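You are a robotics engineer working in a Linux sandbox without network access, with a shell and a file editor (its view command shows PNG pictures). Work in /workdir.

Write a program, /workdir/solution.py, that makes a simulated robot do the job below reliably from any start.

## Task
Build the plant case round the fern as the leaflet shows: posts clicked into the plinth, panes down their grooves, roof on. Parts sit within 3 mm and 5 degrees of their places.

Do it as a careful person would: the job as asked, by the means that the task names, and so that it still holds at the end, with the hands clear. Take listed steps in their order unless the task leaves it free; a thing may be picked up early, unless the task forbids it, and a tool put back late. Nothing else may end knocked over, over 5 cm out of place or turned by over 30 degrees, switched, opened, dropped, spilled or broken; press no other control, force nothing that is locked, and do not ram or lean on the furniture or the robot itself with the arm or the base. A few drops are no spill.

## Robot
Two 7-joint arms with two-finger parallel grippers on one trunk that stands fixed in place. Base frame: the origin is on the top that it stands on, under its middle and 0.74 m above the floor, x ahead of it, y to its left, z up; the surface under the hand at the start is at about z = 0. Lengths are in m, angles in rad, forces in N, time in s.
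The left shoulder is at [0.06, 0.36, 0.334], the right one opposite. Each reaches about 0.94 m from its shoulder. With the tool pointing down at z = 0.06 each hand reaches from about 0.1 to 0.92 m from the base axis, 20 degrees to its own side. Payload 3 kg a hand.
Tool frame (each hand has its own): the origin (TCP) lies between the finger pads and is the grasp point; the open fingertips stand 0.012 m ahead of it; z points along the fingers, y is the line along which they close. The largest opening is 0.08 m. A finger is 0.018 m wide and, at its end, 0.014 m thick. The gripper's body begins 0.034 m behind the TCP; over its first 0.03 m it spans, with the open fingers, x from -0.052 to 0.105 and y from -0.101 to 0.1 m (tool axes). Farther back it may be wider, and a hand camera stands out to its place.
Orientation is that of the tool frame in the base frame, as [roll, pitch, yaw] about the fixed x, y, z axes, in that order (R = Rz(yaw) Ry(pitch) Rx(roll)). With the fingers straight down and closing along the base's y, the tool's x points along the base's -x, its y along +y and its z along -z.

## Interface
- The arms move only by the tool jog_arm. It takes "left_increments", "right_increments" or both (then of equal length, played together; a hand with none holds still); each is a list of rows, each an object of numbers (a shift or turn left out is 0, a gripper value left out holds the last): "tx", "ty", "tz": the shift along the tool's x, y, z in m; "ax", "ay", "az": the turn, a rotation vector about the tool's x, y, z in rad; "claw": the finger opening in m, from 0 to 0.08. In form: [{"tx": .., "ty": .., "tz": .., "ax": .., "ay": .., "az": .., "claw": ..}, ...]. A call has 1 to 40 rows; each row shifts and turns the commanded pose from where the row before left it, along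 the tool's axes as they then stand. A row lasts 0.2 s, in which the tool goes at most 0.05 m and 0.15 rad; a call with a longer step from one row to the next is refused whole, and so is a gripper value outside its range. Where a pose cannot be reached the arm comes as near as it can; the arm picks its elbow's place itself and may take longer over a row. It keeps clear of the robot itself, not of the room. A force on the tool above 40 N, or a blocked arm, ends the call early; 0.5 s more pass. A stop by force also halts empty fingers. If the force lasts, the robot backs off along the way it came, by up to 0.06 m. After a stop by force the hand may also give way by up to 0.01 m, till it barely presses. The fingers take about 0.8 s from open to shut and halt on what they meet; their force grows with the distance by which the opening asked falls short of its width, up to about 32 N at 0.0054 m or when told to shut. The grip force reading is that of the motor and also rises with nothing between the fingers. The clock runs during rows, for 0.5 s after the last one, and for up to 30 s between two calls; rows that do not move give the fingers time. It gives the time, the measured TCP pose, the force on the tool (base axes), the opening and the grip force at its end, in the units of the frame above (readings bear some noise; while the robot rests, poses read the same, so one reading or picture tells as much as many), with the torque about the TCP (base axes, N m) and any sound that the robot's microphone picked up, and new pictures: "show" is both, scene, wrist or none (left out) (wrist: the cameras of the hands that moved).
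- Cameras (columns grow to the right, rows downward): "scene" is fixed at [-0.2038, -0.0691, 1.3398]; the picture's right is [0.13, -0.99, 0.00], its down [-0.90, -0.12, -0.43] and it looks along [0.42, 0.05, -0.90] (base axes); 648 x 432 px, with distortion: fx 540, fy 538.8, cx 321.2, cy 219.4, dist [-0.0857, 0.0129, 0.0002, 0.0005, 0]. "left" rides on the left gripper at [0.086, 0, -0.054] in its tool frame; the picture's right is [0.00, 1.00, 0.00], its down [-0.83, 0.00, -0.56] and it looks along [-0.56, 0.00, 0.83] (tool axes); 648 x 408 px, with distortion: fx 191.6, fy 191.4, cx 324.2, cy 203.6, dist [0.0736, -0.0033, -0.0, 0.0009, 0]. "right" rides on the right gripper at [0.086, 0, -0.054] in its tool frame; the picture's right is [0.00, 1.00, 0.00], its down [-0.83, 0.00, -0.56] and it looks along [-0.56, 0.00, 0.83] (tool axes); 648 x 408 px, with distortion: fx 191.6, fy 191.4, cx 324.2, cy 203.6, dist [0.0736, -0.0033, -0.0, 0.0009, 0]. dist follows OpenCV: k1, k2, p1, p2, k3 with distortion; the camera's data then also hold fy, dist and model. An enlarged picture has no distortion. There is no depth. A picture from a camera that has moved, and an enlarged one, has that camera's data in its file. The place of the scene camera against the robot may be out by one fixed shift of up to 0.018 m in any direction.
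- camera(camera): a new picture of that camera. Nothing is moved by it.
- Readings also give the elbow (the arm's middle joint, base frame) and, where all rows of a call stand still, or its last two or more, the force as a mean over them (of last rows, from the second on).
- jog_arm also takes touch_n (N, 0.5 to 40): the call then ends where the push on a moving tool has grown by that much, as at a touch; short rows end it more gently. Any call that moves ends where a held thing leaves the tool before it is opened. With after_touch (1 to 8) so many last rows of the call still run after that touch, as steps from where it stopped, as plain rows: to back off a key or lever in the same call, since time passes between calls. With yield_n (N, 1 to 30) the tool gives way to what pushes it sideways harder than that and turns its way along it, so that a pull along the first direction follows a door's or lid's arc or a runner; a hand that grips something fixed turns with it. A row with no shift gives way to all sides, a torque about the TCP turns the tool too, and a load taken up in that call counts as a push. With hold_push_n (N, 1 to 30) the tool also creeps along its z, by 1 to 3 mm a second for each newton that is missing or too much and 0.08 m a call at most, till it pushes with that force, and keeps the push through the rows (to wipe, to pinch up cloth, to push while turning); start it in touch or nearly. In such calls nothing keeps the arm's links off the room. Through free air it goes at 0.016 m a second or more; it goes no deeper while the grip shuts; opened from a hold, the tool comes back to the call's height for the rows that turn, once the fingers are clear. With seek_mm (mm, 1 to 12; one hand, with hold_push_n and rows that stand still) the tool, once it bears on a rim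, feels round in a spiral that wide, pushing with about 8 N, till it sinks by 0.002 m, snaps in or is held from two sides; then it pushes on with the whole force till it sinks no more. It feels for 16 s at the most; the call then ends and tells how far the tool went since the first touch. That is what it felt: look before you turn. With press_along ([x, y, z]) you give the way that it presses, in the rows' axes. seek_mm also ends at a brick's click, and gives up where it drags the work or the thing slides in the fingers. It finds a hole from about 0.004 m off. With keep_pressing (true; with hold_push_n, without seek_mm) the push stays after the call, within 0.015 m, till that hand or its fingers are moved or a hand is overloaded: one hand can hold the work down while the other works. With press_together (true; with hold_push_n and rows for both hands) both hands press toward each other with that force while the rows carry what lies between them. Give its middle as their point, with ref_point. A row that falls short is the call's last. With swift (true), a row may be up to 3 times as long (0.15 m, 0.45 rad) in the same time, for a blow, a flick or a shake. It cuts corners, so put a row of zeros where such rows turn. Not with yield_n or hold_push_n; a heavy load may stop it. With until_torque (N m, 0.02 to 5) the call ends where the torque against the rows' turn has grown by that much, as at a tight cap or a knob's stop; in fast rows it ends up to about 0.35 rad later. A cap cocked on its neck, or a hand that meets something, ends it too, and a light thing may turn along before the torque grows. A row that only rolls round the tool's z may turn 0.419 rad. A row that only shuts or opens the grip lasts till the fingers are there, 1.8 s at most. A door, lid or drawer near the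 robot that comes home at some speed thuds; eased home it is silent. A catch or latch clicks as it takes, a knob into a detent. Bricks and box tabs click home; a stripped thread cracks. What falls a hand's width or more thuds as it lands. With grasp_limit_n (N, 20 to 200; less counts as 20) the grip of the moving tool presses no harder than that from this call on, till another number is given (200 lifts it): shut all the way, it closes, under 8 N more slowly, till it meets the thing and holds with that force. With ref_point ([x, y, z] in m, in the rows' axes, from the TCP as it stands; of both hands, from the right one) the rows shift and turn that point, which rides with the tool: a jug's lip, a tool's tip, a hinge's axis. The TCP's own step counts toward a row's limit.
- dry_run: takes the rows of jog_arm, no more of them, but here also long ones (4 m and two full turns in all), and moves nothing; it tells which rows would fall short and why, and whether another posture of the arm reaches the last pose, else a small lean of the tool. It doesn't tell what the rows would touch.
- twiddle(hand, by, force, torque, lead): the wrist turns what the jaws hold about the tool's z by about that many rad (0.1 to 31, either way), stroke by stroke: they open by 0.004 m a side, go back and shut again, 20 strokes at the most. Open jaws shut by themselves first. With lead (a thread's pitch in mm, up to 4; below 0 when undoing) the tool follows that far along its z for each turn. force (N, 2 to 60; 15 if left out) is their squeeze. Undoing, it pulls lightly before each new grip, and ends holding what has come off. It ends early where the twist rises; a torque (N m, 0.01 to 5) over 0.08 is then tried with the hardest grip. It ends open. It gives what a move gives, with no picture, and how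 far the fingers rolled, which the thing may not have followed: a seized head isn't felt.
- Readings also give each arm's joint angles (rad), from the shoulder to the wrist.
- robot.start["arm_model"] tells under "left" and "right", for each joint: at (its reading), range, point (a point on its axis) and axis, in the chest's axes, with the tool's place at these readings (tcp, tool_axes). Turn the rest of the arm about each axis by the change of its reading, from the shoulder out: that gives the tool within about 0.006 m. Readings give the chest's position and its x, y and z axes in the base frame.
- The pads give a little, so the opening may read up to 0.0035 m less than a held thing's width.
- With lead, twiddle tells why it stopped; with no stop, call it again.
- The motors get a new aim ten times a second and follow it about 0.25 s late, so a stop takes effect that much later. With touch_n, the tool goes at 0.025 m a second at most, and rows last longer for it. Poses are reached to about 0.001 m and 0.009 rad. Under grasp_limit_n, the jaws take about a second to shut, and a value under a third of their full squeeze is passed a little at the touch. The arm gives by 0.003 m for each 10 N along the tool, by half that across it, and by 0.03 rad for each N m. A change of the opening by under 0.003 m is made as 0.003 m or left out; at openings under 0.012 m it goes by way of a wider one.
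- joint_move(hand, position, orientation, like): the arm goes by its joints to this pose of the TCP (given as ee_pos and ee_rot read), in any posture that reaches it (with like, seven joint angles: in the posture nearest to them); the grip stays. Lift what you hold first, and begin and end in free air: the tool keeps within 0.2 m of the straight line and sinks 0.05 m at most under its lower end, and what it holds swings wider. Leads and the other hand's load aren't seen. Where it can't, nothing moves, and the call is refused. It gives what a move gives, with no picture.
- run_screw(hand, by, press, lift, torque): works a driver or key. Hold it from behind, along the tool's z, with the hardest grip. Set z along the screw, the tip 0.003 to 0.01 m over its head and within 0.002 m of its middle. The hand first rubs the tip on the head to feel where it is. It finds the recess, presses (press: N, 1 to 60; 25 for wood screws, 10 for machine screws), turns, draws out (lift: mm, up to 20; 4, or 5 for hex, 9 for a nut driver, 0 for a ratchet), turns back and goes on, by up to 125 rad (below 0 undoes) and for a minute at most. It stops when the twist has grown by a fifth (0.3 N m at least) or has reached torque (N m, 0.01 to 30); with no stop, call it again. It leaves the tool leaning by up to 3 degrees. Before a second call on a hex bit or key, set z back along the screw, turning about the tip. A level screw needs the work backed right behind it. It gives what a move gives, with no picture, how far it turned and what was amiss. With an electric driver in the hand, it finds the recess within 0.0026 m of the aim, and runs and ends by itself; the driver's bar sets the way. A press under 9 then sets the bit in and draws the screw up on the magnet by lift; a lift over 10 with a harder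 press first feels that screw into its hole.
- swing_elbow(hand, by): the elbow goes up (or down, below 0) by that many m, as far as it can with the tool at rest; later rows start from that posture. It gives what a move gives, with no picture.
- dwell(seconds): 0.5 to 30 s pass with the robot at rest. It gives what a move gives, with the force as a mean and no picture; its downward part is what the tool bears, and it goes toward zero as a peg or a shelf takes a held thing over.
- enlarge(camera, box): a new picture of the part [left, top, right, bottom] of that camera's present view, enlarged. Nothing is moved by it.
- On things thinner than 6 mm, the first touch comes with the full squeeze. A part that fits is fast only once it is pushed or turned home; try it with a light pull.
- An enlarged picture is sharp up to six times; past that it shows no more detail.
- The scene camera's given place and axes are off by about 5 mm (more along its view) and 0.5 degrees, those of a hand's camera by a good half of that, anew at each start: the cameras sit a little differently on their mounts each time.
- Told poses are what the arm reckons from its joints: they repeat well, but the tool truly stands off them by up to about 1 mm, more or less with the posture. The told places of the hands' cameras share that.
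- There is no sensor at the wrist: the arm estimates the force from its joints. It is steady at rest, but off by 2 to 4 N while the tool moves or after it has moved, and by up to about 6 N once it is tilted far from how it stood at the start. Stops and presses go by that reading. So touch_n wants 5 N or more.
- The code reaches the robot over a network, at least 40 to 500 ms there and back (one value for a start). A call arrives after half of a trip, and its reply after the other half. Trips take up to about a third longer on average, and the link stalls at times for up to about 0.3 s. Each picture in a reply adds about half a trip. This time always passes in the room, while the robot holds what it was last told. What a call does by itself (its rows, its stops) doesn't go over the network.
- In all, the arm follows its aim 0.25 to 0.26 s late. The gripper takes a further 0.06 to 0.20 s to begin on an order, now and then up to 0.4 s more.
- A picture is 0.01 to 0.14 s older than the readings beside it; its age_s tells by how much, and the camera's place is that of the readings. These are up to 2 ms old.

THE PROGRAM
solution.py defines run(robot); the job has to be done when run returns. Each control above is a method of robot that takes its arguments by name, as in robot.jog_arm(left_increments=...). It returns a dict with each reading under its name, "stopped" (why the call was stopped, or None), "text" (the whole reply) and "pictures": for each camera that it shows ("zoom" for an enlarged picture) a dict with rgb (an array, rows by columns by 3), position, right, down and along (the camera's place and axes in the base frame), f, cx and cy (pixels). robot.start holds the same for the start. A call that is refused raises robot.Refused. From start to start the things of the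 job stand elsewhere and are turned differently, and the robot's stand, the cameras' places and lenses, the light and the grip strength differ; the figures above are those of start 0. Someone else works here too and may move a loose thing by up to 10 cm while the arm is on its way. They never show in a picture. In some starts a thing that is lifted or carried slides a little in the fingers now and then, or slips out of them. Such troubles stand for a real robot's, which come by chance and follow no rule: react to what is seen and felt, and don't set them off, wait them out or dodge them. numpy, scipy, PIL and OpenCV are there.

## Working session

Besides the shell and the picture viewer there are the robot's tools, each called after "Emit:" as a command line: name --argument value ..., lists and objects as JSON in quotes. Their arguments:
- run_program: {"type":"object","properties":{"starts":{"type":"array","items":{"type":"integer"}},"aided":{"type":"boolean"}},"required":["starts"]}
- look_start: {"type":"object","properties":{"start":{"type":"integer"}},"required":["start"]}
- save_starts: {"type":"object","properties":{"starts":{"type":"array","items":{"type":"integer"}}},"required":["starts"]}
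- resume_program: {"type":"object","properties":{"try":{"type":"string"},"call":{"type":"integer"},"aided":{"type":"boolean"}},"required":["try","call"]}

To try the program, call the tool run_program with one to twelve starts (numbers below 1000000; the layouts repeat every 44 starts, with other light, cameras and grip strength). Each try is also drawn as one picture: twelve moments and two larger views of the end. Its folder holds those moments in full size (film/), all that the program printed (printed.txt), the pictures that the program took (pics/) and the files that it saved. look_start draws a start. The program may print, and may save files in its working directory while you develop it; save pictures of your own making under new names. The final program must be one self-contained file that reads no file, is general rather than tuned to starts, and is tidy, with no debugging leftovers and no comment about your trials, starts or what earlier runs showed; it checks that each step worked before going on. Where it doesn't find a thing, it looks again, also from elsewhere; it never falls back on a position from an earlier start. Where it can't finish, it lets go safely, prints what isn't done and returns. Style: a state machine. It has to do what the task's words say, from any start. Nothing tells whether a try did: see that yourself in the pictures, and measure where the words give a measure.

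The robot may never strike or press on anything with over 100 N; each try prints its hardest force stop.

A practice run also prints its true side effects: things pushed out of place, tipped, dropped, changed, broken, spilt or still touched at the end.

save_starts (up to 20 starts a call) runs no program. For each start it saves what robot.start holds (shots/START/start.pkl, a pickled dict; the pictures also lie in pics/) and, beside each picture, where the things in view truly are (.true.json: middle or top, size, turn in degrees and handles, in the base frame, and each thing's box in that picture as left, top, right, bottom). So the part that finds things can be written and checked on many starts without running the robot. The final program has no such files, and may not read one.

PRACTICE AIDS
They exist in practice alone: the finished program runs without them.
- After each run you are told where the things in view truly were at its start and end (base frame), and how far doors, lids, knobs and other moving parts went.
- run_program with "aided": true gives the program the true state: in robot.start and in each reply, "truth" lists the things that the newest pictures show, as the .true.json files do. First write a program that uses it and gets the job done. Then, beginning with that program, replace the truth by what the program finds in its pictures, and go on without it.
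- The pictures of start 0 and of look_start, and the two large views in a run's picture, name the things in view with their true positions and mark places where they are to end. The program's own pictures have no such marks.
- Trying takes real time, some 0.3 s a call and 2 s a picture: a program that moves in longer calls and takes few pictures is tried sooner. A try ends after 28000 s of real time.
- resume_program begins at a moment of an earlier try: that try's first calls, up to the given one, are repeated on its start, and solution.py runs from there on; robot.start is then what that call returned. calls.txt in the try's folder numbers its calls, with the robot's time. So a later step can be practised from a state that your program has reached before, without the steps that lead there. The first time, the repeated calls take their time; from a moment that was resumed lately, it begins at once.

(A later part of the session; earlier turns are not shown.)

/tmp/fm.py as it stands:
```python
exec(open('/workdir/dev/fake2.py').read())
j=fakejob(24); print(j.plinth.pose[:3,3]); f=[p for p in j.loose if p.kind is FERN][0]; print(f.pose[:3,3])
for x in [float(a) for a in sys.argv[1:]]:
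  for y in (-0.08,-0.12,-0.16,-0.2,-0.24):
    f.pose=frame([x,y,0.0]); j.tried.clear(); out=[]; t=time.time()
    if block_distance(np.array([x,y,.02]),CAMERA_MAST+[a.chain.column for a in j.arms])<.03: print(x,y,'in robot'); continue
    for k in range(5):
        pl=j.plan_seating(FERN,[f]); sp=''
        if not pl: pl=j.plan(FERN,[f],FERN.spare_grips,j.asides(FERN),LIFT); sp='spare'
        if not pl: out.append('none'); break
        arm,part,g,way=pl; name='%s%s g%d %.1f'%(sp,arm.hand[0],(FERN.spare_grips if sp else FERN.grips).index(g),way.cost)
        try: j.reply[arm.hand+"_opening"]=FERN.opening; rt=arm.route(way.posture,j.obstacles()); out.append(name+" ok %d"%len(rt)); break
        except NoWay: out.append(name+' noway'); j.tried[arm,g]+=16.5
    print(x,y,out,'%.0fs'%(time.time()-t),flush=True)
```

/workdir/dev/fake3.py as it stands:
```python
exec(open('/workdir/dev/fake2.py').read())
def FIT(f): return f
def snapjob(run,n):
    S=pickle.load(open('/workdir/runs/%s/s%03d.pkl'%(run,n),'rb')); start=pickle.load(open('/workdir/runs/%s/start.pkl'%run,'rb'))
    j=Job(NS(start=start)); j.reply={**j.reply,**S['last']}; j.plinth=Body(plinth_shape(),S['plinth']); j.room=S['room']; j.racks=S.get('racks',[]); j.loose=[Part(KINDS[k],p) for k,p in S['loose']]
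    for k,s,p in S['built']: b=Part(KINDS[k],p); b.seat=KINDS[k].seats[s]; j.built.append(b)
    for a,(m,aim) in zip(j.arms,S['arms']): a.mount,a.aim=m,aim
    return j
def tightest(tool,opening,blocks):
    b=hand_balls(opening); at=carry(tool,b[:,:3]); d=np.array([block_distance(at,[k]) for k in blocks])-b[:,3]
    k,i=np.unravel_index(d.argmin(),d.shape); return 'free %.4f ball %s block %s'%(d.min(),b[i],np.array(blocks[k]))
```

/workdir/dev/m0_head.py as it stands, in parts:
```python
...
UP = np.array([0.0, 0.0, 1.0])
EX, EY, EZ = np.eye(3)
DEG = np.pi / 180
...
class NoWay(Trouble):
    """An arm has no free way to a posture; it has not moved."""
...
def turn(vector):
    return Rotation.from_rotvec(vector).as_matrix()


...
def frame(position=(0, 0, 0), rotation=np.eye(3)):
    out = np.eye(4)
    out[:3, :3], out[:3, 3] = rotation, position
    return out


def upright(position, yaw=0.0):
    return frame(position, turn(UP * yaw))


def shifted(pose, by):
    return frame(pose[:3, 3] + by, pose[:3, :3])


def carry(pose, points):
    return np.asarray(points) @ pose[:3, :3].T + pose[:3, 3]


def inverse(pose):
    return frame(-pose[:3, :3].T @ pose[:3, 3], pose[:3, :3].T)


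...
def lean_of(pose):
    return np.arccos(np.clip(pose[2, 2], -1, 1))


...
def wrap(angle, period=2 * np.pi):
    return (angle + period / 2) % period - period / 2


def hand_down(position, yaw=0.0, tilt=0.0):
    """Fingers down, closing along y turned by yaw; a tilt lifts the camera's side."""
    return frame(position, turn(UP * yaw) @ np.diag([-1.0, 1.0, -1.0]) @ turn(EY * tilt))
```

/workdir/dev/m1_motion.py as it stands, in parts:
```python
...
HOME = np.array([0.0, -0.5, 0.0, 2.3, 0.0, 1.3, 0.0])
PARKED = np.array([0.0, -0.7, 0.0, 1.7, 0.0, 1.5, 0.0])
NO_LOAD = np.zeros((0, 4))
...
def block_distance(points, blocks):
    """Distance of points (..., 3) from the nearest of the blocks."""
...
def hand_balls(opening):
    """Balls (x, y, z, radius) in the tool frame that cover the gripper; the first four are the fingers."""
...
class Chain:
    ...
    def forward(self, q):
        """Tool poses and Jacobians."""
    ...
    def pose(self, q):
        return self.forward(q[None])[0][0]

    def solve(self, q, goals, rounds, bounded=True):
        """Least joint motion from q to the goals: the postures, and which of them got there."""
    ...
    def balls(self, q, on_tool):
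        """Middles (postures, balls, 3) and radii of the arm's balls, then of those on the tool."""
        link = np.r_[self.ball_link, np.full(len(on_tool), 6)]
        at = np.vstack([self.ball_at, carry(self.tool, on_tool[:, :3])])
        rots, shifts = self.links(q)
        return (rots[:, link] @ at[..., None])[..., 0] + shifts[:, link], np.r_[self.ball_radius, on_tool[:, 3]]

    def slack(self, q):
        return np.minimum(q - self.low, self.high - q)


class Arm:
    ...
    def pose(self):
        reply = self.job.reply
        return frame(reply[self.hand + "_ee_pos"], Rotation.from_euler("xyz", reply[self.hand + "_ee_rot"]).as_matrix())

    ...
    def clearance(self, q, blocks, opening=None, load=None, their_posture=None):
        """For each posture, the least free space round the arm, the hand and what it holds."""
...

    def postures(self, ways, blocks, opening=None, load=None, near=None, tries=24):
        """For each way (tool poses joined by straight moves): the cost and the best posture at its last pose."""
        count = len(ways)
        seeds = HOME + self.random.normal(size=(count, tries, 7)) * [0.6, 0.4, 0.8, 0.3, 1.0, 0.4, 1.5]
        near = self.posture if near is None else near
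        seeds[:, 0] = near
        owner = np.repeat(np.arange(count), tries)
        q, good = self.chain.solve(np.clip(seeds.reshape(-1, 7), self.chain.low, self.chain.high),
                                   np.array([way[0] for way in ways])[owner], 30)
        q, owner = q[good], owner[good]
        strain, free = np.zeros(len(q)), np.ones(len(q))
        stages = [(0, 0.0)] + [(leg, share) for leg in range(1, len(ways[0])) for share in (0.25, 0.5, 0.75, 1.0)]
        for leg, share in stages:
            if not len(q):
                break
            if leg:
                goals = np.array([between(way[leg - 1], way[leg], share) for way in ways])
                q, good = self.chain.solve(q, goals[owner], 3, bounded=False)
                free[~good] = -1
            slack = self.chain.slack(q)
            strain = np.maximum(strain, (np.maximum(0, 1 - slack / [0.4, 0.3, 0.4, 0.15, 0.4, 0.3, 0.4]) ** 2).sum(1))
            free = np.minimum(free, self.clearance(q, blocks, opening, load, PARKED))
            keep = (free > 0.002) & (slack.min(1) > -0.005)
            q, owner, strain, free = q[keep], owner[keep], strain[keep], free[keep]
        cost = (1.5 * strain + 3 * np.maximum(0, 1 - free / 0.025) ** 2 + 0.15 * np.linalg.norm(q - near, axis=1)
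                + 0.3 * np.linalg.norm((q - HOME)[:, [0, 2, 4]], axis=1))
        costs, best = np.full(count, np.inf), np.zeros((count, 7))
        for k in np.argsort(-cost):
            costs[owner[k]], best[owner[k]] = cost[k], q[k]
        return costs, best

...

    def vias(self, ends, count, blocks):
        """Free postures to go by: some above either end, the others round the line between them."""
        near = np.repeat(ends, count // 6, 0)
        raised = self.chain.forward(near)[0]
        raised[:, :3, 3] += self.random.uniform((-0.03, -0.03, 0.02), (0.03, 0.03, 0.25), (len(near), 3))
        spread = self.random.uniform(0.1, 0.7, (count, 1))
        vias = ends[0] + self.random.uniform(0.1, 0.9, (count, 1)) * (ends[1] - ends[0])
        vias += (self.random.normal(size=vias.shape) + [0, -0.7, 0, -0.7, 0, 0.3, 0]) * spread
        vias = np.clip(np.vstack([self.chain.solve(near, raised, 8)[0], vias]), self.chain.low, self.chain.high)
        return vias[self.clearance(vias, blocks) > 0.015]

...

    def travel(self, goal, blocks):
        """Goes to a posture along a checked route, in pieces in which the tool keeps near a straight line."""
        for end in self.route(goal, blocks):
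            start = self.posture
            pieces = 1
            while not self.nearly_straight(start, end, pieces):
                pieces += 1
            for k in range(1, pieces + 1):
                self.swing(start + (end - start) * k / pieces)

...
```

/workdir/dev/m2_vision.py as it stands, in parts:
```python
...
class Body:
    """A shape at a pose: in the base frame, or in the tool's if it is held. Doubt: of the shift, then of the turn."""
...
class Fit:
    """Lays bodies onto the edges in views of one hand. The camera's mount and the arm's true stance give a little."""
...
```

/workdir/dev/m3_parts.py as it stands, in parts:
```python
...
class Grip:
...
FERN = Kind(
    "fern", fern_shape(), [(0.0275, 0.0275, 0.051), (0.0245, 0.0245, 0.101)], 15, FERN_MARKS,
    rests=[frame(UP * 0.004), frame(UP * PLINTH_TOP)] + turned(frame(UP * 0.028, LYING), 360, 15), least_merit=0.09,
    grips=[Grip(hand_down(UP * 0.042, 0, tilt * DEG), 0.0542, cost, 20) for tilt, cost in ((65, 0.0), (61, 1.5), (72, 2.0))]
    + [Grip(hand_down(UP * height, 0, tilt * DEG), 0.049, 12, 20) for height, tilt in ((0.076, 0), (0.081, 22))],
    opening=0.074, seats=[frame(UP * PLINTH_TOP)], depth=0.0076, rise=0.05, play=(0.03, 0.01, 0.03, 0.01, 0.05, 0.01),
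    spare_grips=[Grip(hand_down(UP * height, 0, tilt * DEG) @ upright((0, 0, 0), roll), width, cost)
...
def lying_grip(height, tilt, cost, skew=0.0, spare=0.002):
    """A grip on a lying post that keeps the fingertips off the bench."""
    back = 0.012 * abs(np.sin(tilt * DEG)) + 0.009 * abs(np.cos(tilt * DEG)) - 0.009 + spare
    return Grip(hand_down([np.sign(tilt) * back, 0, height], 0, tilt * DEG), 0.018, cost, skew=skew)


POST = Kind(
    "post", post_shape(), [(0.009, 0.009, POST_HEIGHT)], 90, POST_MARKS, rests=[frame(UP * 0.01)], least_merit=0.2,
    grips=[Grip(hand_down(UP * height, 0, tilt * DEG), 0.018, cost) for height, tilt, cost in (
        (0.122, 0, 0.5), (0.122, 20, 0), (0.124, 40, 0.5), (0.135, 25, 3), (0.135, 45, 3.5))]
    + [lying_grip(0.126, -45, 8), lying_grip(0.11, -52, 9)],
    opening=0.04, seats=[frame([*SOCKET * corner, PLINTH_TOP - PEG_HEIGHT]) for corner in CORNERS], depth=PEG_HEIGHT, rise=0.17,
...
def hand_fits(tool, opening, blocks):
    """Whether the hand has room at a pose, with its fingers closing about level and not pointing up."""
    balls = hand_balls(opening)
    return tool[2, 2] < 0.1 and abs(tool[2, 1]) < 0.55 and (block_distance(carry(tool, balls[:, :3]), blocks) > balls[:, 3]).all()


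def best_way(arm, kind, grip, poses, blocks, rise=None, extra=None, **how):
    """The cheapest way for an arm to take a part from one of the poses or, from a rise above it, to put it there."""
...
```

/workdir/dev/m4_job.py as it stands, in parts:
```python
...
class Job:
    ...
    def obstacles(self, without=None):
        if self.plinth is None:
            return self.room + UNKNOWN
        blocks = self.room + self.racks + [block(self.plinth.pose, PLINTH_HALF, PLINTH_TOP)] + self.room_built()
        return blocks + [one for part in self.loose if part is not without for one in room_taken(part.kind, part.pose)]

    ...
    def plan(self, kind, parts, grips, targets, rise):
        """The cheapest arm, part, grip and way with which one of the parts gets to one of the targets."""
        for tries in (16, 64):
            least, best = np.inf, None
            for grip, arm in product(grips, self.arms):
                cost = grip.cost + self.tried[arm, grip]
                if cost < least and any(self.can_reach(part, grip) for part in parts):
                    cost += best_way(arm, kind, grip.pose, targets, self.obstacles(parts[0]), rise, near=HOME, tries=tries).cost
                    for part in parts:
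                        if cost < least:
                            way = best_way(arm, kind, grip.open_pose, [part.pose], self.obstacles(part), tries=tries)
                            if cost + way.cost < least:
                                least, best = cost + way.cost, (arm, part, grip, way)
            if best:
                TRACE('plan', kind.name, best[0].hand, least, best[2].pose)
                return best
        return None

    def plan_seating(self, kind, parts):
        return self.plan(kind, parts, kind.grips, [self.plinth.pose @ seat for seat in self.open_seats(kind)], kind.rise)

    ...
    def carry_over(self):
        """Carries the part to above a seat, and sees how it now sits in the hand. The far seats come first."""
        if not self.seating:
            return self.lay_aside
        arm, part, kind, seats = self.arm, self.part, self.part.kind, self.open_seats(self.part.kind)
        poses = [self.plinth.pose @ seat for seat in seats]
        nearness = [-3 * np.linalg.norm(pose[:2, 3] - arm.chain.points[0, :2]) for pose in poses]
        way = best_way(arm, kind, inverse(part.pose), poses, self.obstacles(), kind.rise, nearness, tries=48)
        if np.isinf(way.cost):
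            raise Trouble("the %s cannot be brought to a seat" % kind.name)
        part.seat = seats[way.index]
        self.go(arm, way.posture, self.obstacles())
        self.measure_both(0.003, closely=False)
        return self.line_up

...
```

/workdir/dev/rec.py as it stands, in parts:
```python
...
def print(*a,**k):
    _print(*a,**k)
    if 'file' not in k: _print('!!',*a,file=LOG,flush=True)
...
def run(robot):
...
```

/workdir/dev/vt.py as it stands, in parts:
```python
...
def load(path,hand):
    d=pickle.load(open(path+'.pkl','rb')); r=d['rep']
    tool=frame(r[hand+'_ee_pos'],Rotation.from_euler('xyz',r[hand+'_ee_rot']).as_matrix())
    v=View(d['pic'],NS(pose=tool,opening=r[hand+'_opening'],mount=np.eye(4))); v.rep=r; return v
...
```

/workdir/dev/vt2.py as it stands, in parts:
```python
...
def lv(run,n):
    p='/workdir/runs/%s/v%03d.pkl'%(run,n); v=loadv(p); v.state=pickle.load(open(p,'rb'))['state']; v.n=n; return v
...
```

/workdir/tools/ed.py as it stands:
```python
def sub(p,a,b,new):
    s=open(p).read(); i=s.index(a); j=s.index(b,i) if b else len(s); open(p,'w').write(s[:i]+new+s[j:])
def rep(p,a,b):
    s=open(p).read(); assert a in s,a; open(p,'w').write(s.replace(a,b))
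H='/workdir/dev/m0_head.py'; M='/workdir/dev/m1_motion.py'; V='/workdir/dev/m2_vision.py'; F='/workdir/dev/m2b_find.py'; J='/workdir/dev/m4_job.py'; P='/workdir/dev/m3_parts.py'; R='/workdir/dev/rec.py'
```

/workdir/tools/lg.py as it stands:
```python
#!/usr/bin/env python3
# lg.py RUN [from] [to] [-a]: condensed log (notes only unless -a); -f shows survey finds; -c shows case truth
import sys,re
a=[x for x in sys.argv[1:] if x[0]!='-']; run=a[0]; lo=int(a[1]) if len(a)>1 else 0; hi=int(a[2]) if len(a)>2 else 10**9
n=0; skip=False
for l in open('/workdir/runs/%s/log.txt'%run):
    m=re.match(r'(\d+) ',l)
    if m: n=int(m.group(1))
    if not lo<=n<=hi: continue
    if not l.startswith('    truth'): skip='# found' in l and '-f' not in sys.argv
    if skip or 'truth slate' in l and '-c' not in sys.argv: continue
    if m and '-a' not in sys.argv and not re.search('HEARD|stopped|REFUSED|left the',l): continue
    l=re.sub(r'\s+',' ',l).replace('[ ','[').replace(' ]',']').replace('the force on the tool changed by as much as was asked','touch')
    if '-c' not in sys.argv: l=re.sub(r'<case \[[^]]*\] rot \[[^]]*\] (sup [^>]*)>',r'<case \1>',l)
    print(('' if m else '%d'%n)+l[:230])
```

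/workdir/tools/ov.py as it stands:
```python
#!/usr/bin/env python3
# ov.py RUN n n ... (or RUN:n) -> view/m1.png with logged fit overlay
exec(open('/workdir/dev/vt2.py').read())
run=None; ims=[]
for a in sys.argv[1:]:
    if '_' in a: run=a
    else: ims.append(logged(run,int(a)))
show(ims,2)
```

```bash
cd /workdir && cat > /tmp/r41.py <<'EOF'
exec(open('/workdir/dev/fake3.py').read())
j=snapjob('025_start41',31); f=[p for p in j.loose if p.kind is FERN][0]
for a in j.arms: j.reply[a.hand+'_opening']=.074
j.reply['right_joint angles']=PARKED.tolist()
for g in FERN.grips:
    print([ (a.hand,round(best_way(a,FERN,g.pose,[f.pose],j.obstacles(f),tries=32).cost,1)) for a in j.arms])
arm,part,g,way=j.plan_seating(FERN,[f]); q=way.posture
at,r=arm.chain.balls(q[None],hand_balls(.074)); T=arm.chain.pose(q)
print(arm.hand,q,'tcp',T[:3,3],'z',T[:3,2],'x',T[:3,0],'elbow',at[0,2:4].mean(0),'wrist',at[0,11])
sh=np.linspace(0,1,21)[:,None]; Q=arm.posture+sh*(q-arm.posture); print('  clear',arm.clearance(Q,j.obstacles())); print('  tcp',arm.chain.forward(Q)[0][::4,:3,3].round(2).tolist())
print('goal clearance w/o blocks',arm.clearance(q[None],[]), 'without fern',arm.clearance(q[None],j.obstacles(f)))
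for h in (0.02,0.05,0.1,0.15,0.2):
    q2=arm.chain.solve(q[None],shifted(T,UP*h)[None],8)[0]; print(h,arm.clearance(q2,j.obstacles()))
EOF
python3 /tmp/r41.py; grep -n "!!" -B3 runs/025_start24/log.txt | cut -c1-200 | head
```

```text
[('left', np.float64(inf)), ('right', np.float64(inf))]
[('left', np.float64(inf)), ('right', np.float64(inf))]
[('left', np.float64(inf)), ('right', np.float64(inf))]
[('left', np.float64(inf)), ('right', np.float64(inf))]
[('left', np.float64(3.3)), ('right', np.float64(inf))]
left [-2.322 -1.57  -1.441  0.78  -1.378  1.925  0.876] tcp [ 0.225 -0.341  0.159] z [-0.257  0.269 -0.928] x [-0.659  0.654  0.372] elbow [0.216 0.073 0.345] wrist [ 0.289 -0.312  0.373]
  clear [ 0.115  0.065  0.005 -0.047 -0.067 -0.069 -0.011 -0.12  -0.194 -0.213 -0.174 -0.079  0.064  0.013 -0.044 -0.104 -0.059 -0.089 -0.108 -0.131  0.003]
  tcp [[0.38, -0.05, 0.15], [0.65, 0.4, 0.46], [0.22, 0.88, 0.71], [-0.46, 0.6, 0.74], [-0.44, -0.15, 0.52], [0.23, -0.34, 0.16]]
goal clearance w/o blocks [0.003] without fern [0.003]
0.02 [0.003]
0.05 [0.003]
0.1 [0.002]
0.15 [-0.015]
0.2 [-0.002]
453-231 take jog left t 374.2 [0.2723, -0.3247, 0.1179] [3.124, 0.005, 1.578] F [1.1, -0.4, 1.7] o 0.0239 {'touch_n': 8, 'e': '-0.1 -0.2 1.0'}  
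454-232 take jog left t 375.4 [0.2727, -0.3246, 0.1177] [3.122, 0.005, 1.576] F [2.2, 0.1, 1.8] o 0.0039 {'e': '0.3 -0.1 0.8'}  
455-233 take jog left t 377.1 [0.2718, -0.3246, 0.1676] [3.124, 0.005, 1.578] F [0.9, 0.7, 0.5] o 0.0039 {'e': '-0.6 -0.1 0.7'}  
456:!! carry_over: the left arm has no free way
--
595-    truth hipped roof [0.367, -0.04, 0.188] yaw 94.0 tilt 0 mine-true [0.4 0.4 0.1] yaw -85.9 tilt 0.2
596-320 finish joi left t 514.6 [0.4965, 0.1302, 0.556] [-3.051, 0.307, -3.098] F [0.8, 0.1, 0.4] o 0.0499 {'e': '-0.1 0.8 1.5'}  
597-321 finish joi left t 516.0 [0.3908, 0.3612, 0.7936] [-3.136, 0.643, -3.14] F [0.3, 0.6, -0.1] o 0.0499 {'e': '-1.5 1.2 1.0'}  
598:!! the case is built
599:!! t 516.0 calls 321 cpu 77 MB 380
```

```bash
cd /workdir && cat > /tmp/e5.py <<'EOF'
exec(open('/workdir/tools/ed.py').read())
rep(P,'for height, tilt in ((0.076, 0), (0.081, 22))]','for height, tilt in ((0.076, 0), (0.081, 22), (0.083, 42))]')
sub(M,'    def vias(self','    def travel','''    def vias(self, ends, count, blocks, room):
        """Free postures to go by: some above either end, the others round the line between them."""
        near = np.repeat(ends, count // 4, 0)
        raised = self.chain.forward(near)[0]
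        rise = self.random.uniform(0.02, 0.25, (len(near), 1))
        raised[:, :3, 3] += rise * (UP + self.random.normal(size=(len(near), 3)) * [0.35, 0.35, 0])
        spread = self.random.uniform(0.1, 0.7, (count, 1))
        vias = ends[0] + self.random.uniform(0.1, 0.9, (count, 1)) * (ends[1] - ends[0])
        vias += (self.random.normal(size=vias.shape) + [0, -0.7, 0, -0.7, 0, 0.3, 0]) * spread
        vias = np.clip(np.vstack([self.chain.solve(near, raised, 8)[0], vias]), self.chain.low, self.chain.high)
        return vias[self.clearance(vias, blocks) > 0.75 * room]

    def route(self, goal, blocks):
        """Postures to go through, straight in the joints, that keep the arm and its load clear."""
        nodes = np.array([self.posture, goal])
        for count, room in ((0, 0.02), (90, 0.02), (240, 0.02), (240, 0.01)):
            nodes = np.vstack([nodes, self.vias(nodes[:2], count, blocks, room)]) if count else nodes
            needs = np.minimum(self.clearance(nodes, blocks) - 0.003, room)

            @lru_cache(None)
            def free(a, b):
                share = np.linspace(0, 1, int(np.abs(nodes[b] - nodes[a]).max() / 0.04) + 6)
                need = np.minimum(room, np.minimum(needs[a] + 5 * room * share, needs[b] + 5 * room * (1 - share)))
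                return all((self.clearance(nodes[a] + share[some, None] * (nodes[b] - nodes[a]), blocks) > need[some]).all()
                           for some in (slice(2, None, 5), slice(None)))

            lengths = np.linalg.norm(nodes[:, None] - nodes, axis=2) + 0.3
            for _ in range(1 + 3 * count):
                onward, path = dijkstra(lengths, indices=1, return_predecessors=True)[1], [0]
                while path[-1] != 1:
                    path.append(onward[path[-1]])
                blocked = [leg for leg in zip(path, path[1:]) if not free(*leg)]
                if not blocked:
                    return nodes[path[1:]]
                for a, b in blocked:
                    lengths[a, b] = lengths[b, a] = 1e3
        raise NoWay("the %s arm has no free way" % self.hand)

''')
EOF
python3 /tmp/e5.py; python3 /tmp/r41.py | head -8 | cut -c1-200; (python3 /tmp/fm.py -0.03 0.03 > /tmp/a.txt &  python3 /tmp/fm.py 0.0 0.06 > /tmp/b.txt; wait); cat /tmp/a.txt /tmp/b.txt | grep -v robot
```

```text
[('left', np.float64(inf)), ('right', np.float64(inf))]
[('left', np.float64(inf)), ('right', np.float64(inf))]
[('left', np.float64(inf)), ('right', np.float64(inf))]
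[('left', np.float64(inf)), ('right', np.float64(inf))]
[('left', np.float64(3.3)), ('right', np.float64(inf))]
[('left', np.float64(inf)), ('right', np.float64(inf))]
left [-2.323 -1.56  -1.463  0.78  -1.356  1.917  0.874] tcp [ 0.225 -0.341  0.159] z [-0.257  0.269 -0.928] x [-0.659  0.654  0.372] elbow [0.216 0.073 0.346] wrist [ 0.289 -0.312  0.373]
  clear [ 0.115  0.064  0.004 -0.047 -0.069 -0.069 -0.014 -0.124 -0.197 -0.217 -0.176 -0.081  0.062  0.014 -0.043 -0.104 -0.059 -0.087 -0.107 -0.132  0.003]
[ 0.367 -0.039  0.   ]
[ 0.066 -0.172  0.   ]
-0.03 -0.12 ['l g5 2.2 ok 2'] 5s
-0.03 -0.16 ['l g4 3.8 noway', 'r g4 5.5 ok 3'] 17s
-0.03 -0.2 ['r g5 2.2 noway', 'l g5 2.2 noway', 'r g5 2.1 ok 2'] 26s
-0.03 -0.24 ['l g5 2.5 noway', 'l g5 2.5 noway', 'l g5 2.5 noway', 'l g5 2.5 noway', 'l g5 2.5 noway'] 67s
0.03 -0.12 ['l g4 1.7 ok 1'] 4s
0.03 -0.16 ['l g4 1.7 ok 3'] 4s
0.03 -0.2 ['r g5 2.0 ok 2'] 7s
[ 0.367 -0.039  0.   ]
[ 0.066 -0.172  0.   ]
0.0 -0.12 ['l g5 2.9 ok 2'] 5s
0.0 -0.16 ['l g4 2.6 ok 2'] 8s
0.0 -0.2 ['r g5 1.9 ok 2'] 7s
0.0 -0.24 ['none'] 16s
0.06 -0.12 ['l g4 0.7 ok 1'] 3s
0.06 -0.16 ['l g4 1.6 ok 2'] 4s
0.06 -0.2 ['r g0 2.8 ok 1'] 1s
```

```bash
cd /workdir && python3 tools/lg.py 020_start41 30 45 -a | grep -v truth | cut -c1-190 | head -14; cat > /tmp/r41b.py <<'EOF'
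exec(open('/workdir/dev/fake3.py').read())
j=snapjob('025_start41',31); f=[p for p in j.loose if p.kind is FERN][0]
for a in j.arms: j.reply[a.hand+'_opening']=.074
for gi,g in enumerate(FERN.grips):
  for a in j.arms:
    best=[]
    for yaw in range(0,360,15):
        tool=f.pose@upright((0,0,0),yaw*DEG)@g.pose
        seeds=HOME+a.random.normal(size=(60,7))*[.6,.4,.8,.3,1,.4,1.5]
        q,good=a.chain.solve(np.clip(seeds,a.chain.low,a.chain.high),np.tile(tool,(60,1,1)),40); q=q[good]
        if len(q): c=a.clearance(q,j.obstacles(f),.074,NO_LOAD,PARKED); c0=a.clearance(q,[],.074,NO_LOAD,PARKED); best.append((round(c.max()*1000),round(c0.max()*1000),round(np.degrees(np.arctan2(tool[1,2]-tool[1,0]*1e-3,tool[0,2]-tool[0,0]*1e-3))),len(q)))
    print(gi,a.hand,sorted(best)[::-1][:4])
EOF
python3 /tmp/r41b.py
```

```text
30 survey jog left t 49.5 [0.3839, -0.0483, 0.1496] [3.141, 0.0, -2.27] F [0.7, -0.3, -0.6] o 0.0799 {'e': '0.1 0.5 -0.3'} 
31 survey enlarge {'camera': 'left', 'box': [123, 16, 500, 254]} 
31 # calibrated left <case sup 0.68/109> [0.1 1.2 3.5] rot [-0.05 0.13 0.09] 
31 # plan fern left 15.4654 [0. 0. 81.] rot [180. -22. 180.] 
32 approach joi left t 60.8 [0.3925, -0.3145, 0.2584] [-3.135, -0.078, 2.669] F [0.6, -1.5, 0.3] o 0.0799 {'e': '0.1 0.2 -0.3'} 
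33 approach joi left t 62.1 [0.2311, -0.3335, 0.1554] [3.14, -0.386, 2.358] F [1.4, 0.8, 0.9] o 0.0799 {'e': '0.1 -0.5 0.4'} 
34 approach jog left t 63.1 [0.231, -0.3328, 0.1547] [3.142, -0.386, 2.36] F [1.7, -1.1, 0.6] o 0.0741 {'e': '0.0 0.2 -0.3'} 
35 sight enlarge {'camera': 'left', 'box': [229, 174, 417, 293]} 
35 # sight <fern [223. -338.6 9.3] rot [-0.03 0.19 -45.] sup 0.56/0> 
36 sight jog left t 64.5 [0.2229, -0.3385, 0.1601] [3.14, -0.386, 2.36] F [1.1, -1.2, 0.0] o 0.0741 {'touch_n': 10, 'e': '-0.3 0.2 -0.2'} 
37 sight enlarge {'camera': 'left', 'box': [229, 174, 417, 293]} 
37 # sight <fern [223. -338.4 9.7] rot [-0.05 0.17 -45.] sup 0.55/0> 
38 sight jog left t 65.5 [0.2231, -0.3386, 0.1604] [3.14, -0.386, 2.36] F [1.1, -1.1, 0.0] o 0.0741 {'touch_n': 10, 'e': '-0.2 -0.0 -0.3'} 
39 take jog left t 68.9 [0.2232, -0.3389, 0.09] [3.14, -0.386, 2.358] F [0.1, -2.0, 0.6] o 0.0741 {'touch_n': 8, 'e': '-0.1 -0.3 -0.7'} 
0 left [(-15, 2, -105, 51), (-22, -22, -90, 29), (-25, 14, -135, 49), (-25, 13, -120, 47)]
0 right [(-15, 2, -105, 44), (-22, -22, -90, 43), (-25, 14, -135, 54), (-25, 13, -120, 47)]
1 left [(-17, 0, -105, 51), (-23, -23, -90, 43), (-24, 19, -135, 49), (-25, 19, -120, 44)]
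1 right [(-17, 0, -105, 49), (-23, -23, -90, 43), (-24, 19, -135, 53), (-25, 19, -120, 54)]
2 left [(-13, 2, -105, 45), (-20, -20, -90, 18), (-25, 3, -135, 45), (-27, 3, -120, 50)]
2 right [(-13, 2, -105, 44), (-20, -20, -90, 48), (-25, 3, -135, 48), (-27, 3, -120, 53)]
3 left [(-6, -6, 34, 29), (-6, -6, 29, 38), (-6, -6, 27, 49), (-9, -6, 33, 30)]
3 right [(-6, -6, 34, 39), (-6, -6, 29, 47), (-6, -6, 27, 56), (-9, -6, 33, 45)]
4 left [(1, 1, 149, 52), (1, 1, 134, 54), (-2, 3, -135, 45), (-8, -8, -150, 50)]
4 right [(-19, -19, 119, 10), (-21, -21, -104, 4), (-34, -34, 104, 11), (-36, -36, -89, 2)]
5 left [(-13, 24, -135, 50), (-17, -10, -105, 51), (-18, 14, -120, 54), (-23, 21, -150, 44)]
5 right [(-13, 24, -135, 51), (-16, 13, 134, 55), (-18, -7, 119, 50), (-18, -14, -120, 52)]
```

```bash
cd /workdir && cat > /tmp/e6.py <<'EOF'
exec(open('/workdir/tools/ed.py').read())
rep(P,'''    + [Grip(hand_down(UP * height, 0, tilt * DEG), 0.049, 12, 20) for height, tilt in ((0.076, 0), (0.081, 22), (0.083, 42))],''',
'''    + [Grip(hand_down(UP * height, 0, tilt * DEG), 0.049, 12, 20)
       for height, tilt in ((0.076, 0), (0.081, 22), (0.085, 29), (0.085, 42))],''')
rep(M,'''        q, good = self.chain.solve(np.clip(seeds.reshape(-1, 7), self.chain.low, self.chain.high),
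                                   np.array([way[0] for way in ways])[owner], 30)
''','''        starts = np.array([way[0] for way in ways])[owner]
        q = self.chain.solve(np.clip(seeds.reshape(-1, 7), self.chain.low, self.chain.high), starts, 26)[0]
        q, good = self.chain.solve(self.chain.untwisted(q), starts, 3)
''')
rep(M,'''    def slack(self, q):''','''    def untwisted(self, q):
        """The shoulder holds the upper arm in the same place in two ways: takes the one that is twisted less."""
        mirrored = q * [1, -1, 1, 1, 1, 1, 1]
        mirrored[:, [0, 2]] = wrap(q[:, [0, 2]] + np.pi)
        return np.where(np.abs(q[:, [0, 2]]).sum(1, keepdims=True) > np.pi, np.clip(mirrored, self.low, self.high), q)

    def slack(self, q):''')
EOF
python3 /tmp/e6.py; python3 /tmp/r41b.py | tail -6;  python3 /tmp/r41.py | head -10 | cut -c1-200
```

```text
4 left [(1, 1, 149, 52), (1, 1, 134, 54), (-2, 3, -135, 45), (-8, -8, -150, 50)]
4 right [(-19, -19, 119, 10), (-21, -21, -104, 4), (-34, -34, 104, 11), (-36, -36, -89, 2)]
5 left [(-3, 8, 149, 52), (-3, 1, -150, 45), (-6, 9, -135, 48), (-7, 0, 164, 53)]
5 right [(-32, -32, 104, 12), (-34, -34, -89, 3), (-41, -41, 89, 14), (-42, -42, 179, 54)]
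6 left [(-13, 24, -135, 48), (-17, -10, -105, 53), (-18, 14, -120, 51), (-22, 21, -150, 57)]
6 right [(-13, 21, -135, 56), (-15, 13, 134, 55), (-18, -7, 119, 51), (-18, -14, -120, 46)]
[('left', np.float64(inf)), ('right', np.float64(inf))]
[('left', np.float64(inf)), ('right', np.float64(inf))]
[('left', np.float64(inf)), ('right', np.float64(inf))]
[('left', np.float64(inf)), ('right', np.float64(inf))]
[('left', np.float64(3.3)), ('right', np.float64(inf))]
[('left', np.float64(inf)), ('right', np.float64(inf))]
[('left', np.float64(inf)), ('right', np.float64(inf))]
left [ 0.821  1.573  1.708  0.779 -1.386  1.928  0.876] tcp [ 0.225 -0.341  0.159] z [-0.257  0.269 -0.928] x [-0.659  0.654  0.372] elbow [0.216 0.073 0.345] wrist [ 0.289 -0.312  0.373]
  clear [ 0.115  0.098  0.086  0.076  0.047  0.018 -0.001 -0.049 -0.092 -0.122 -0.113 -0.13  -0.144 -0.156 -0.17  -0.153 -0.128 -0.098 -0.062 -0.03   0.003]
  tcp [[0.38, -0.05, 0.15], [0.26, -0.16, 0.1], [0.13, -0.24, 0.08], [0.06, -0.31, 0.12], [0.09, -0.36, 0.18], [0.23, -0.34, 0.16]]
```

```bash
cd /workdir && cat > /tmp/e7.py <<'EOF'
exec(open('/workdir/tools/ed.py').read())
rep(P,"((0.076, 0), (0.081, 22), (0.085, 29), (0.085, 42))","((0.076, 0), (0.081, 22), (0.083, 42))")
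rep(M,"def postures(self, ways, blocks, opening=None, load=None, near=None, tries=24):","def postures(self, ways, blocks, opening=None, load=None, near=None, tries=24, room=0.002):")
rep(M,"keep = (free > 0.002) &","keep = (free > room) &")
rep(P,'''    return tool[2, 2] < 0.1 and abs(tool[2, 1]) < 0.55 and (block_distance(carry(tool, balls[:, :3]), blocks) > balls[:, 3]).all()''',
'''    free = block_distance(carry(tool, balls[:, :3]), blocks) - balls[:, 3]
    return tool[2, 2] < 0.1 and abs(tool[2, 1]) < 0.55 and free.min() > -0.002''')
rep(J,"        for tries in (16, 64):\n            least","        for how in (dict(tries=16), dict(tries=64, room=-0.001)):\n            least")
rep(J,"near=HOME, tries=tries).cost","near=HOME, **how).cost")
rep(J,"self.obstacles(part), tries=tries)","self.obstacles(part), **how)")
rep(J,"kind.rise, nearness, tries=48)","kind.rise, nearness, tries=64, room=-0.001)")
EOF
python3 /tmp/e7.py; cat dev/vt2.py; python3 tools/ov.py 025_start0 158 161 162 180
```

```text
exec(open('/workdir/dev/vt.py').read())
for m in ('m3_parts',): exec(open('/workdir/dev/%s.py'%m).read())
KIND={k.name:k for k in KINDS}
def lv(run,n):
    p='/workdir/runs/%s/v%03d.pkl'%(run,n); v=loadv(p); v.state=pickle.load(open(p,'rb'))['state']; v.n=n; return v
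def lvs(run,label=None):
    out=[]
    for p in sorted(glob.glob('/workdir/runs/%s/v*.pkl'%run)):
        d=pickle.load(open(p,'rb'))
        if label is None or d['label'] in label: out.append(lv(run,int(p[-7:-4])))
    return out
def logged(run,n,scale=1):
    v=lv(run,n); im=cv2.resize(v.rgb[:,:,::-1].astype(np.uint8),None,fx=scale,fy=scale,interpolation=cv2.INTER_CUBIC)
    for k in range(n,n+3):
        try: F=pickle.load(open('/workdir/runs/%s/f%03d.pkl'%(run,k),'rb'))
        except FileNotFoundError: continue
        hit=False
        for m,px,g in F:
            if m==n:
                hit=True
                for p,s in zip(px,g):
                    q=np.round((p+.5)*scale-.5).astype(int); im[q[1],q[0]]=im[q[1],q[0]+1]=(0,255,255) if s>.4 else (255,0,255)
        if hit: break
    cv2.putText(im,'%s %d %s'%(run,n,v.label),(4,14),0,.45,(255,255,0)); return im
```

View /workdir/view/m1.png

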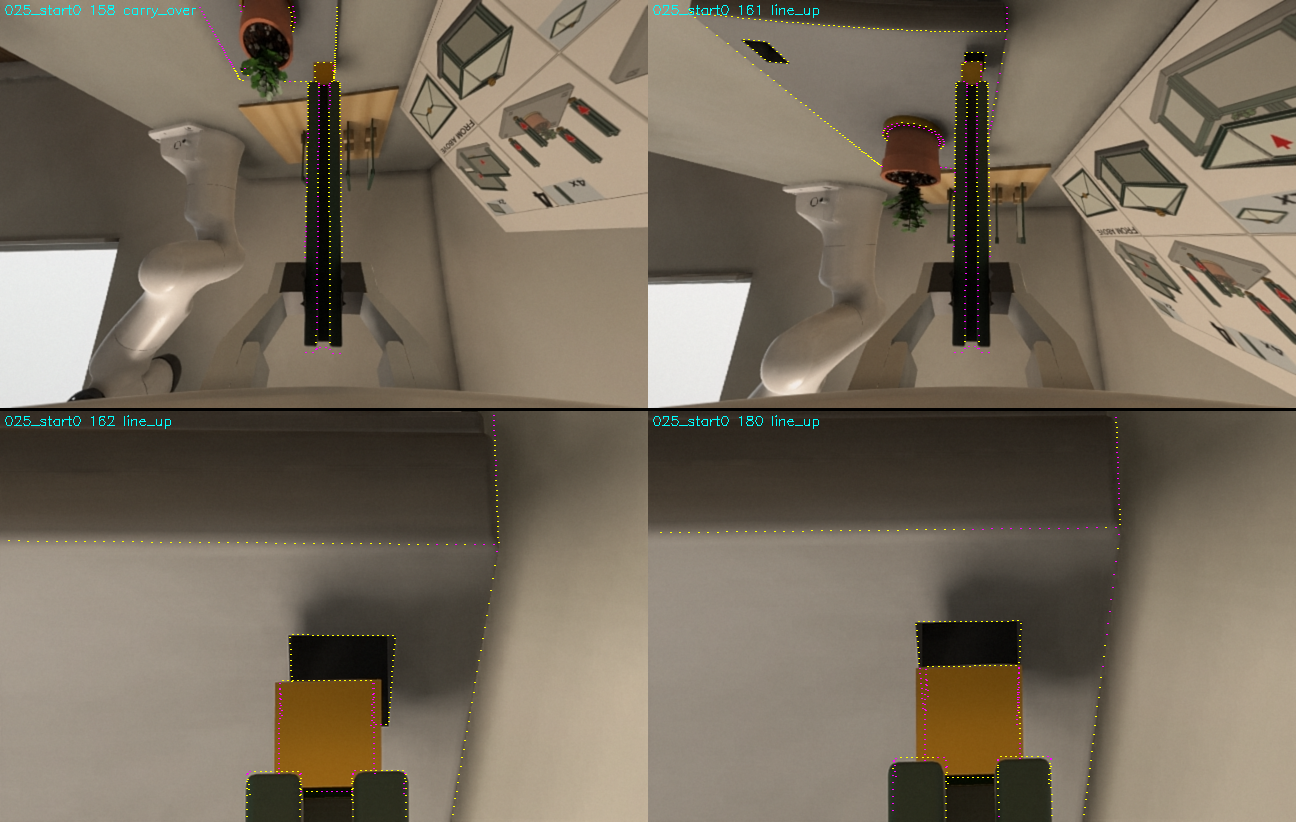

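```bash
cd /workdir && cat > /tmp/t_ly.py <<'EOF'
exec(open('/workdir/dev/vt2.py').read())
taken=inverse(lying_grip(0.126,-45,8).pose)
for ns in ((158,),(161,162),(179,180),(198,199),(275,),(395,)):
    V=[lv('025_start0',n) for n in ns]; d=pickle.load(open('/workdir/runs/025_start0/v%03d.pkl'%ns[0],'rb'))
    D=np.array([.002,.0004,.002,.7*DEG,3*DEG,.7*DEG]); out=[]
    for sw,sl in [(s,0) for s in (-16,-8,0,8,16)]+[(0,.007),(0,.014),(0,-.007)]:
        b=Body(POST.shape,frame(rotation=turn(EY*sw*DEG))@taken@frame(-UP*sl),D,held=True); Fit(V[:1],[b]).run(); out.append(b)
    b=max(out,key=lambda b:b.support); s0=['%.2f'%o.support for o in out]
    for sc in (.6,.24): b.doubt=D*sc; Fit(V,[b]).run()
    P=V[0].tool@b.pose; c=carry(P,[0,0,.075]); t=min([t for t in d['rep']['truth'] if t['name']=='corner post'],key=lambda t:np.linalg.norm(t['centre']-c))
    print(ns,s0,'sup %.2f'%b.support,'lean %.1f true %s'%(lean_of(P)/DEG,t['tilt']),((c-t['centre'])*1000).round(1))
EOF
python3 /tmp/t_ly.py
```

```text
(158,) ['0.51', '0.60', '0.62', '0.64', '0.39', '0.58', '0.47', '0.50'] sup 0.64 lean 1.5 true 4 [-0.3 -0.7 -0.9]
(161, 162) ['0.45', '0.58', '0.60', '0.62', '0.33', '0.56', '0.42', '0.49'] sup 0.56 lean 1.6 true 4 [-0.2 -0.5 -0.8]
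(179, 180) ['0.44', '0.53', '0.56', '0.59', '0.48', '0.51', '0.41', '0.49'] sup 0.56 lean 2.3 true 4 [-0.5  0.3 -1. ]
(198, 199) ['0.37', '0.50', '0.54', '0.56', '0.48', '0.50', '0.36', '0.51'] sup 0.55 lean 2.1 true 4 [-0.7 -0.5 -0.9]
(275,) ['0.41', '0.50', '0.54', '0.57', '0.38', '0.49', '0.39', '0.51'] sup 0.58 lean 2.2 true 5 [-0.8 -0.4 -1.2]
(395,) ['0.27', '0.47', '0.51', '0.54', '0.45', '0.44', '0.38', '0.47'] sup 0.55 lean 3.1 true 7 [-0.5 -0.2 -2.2]
```

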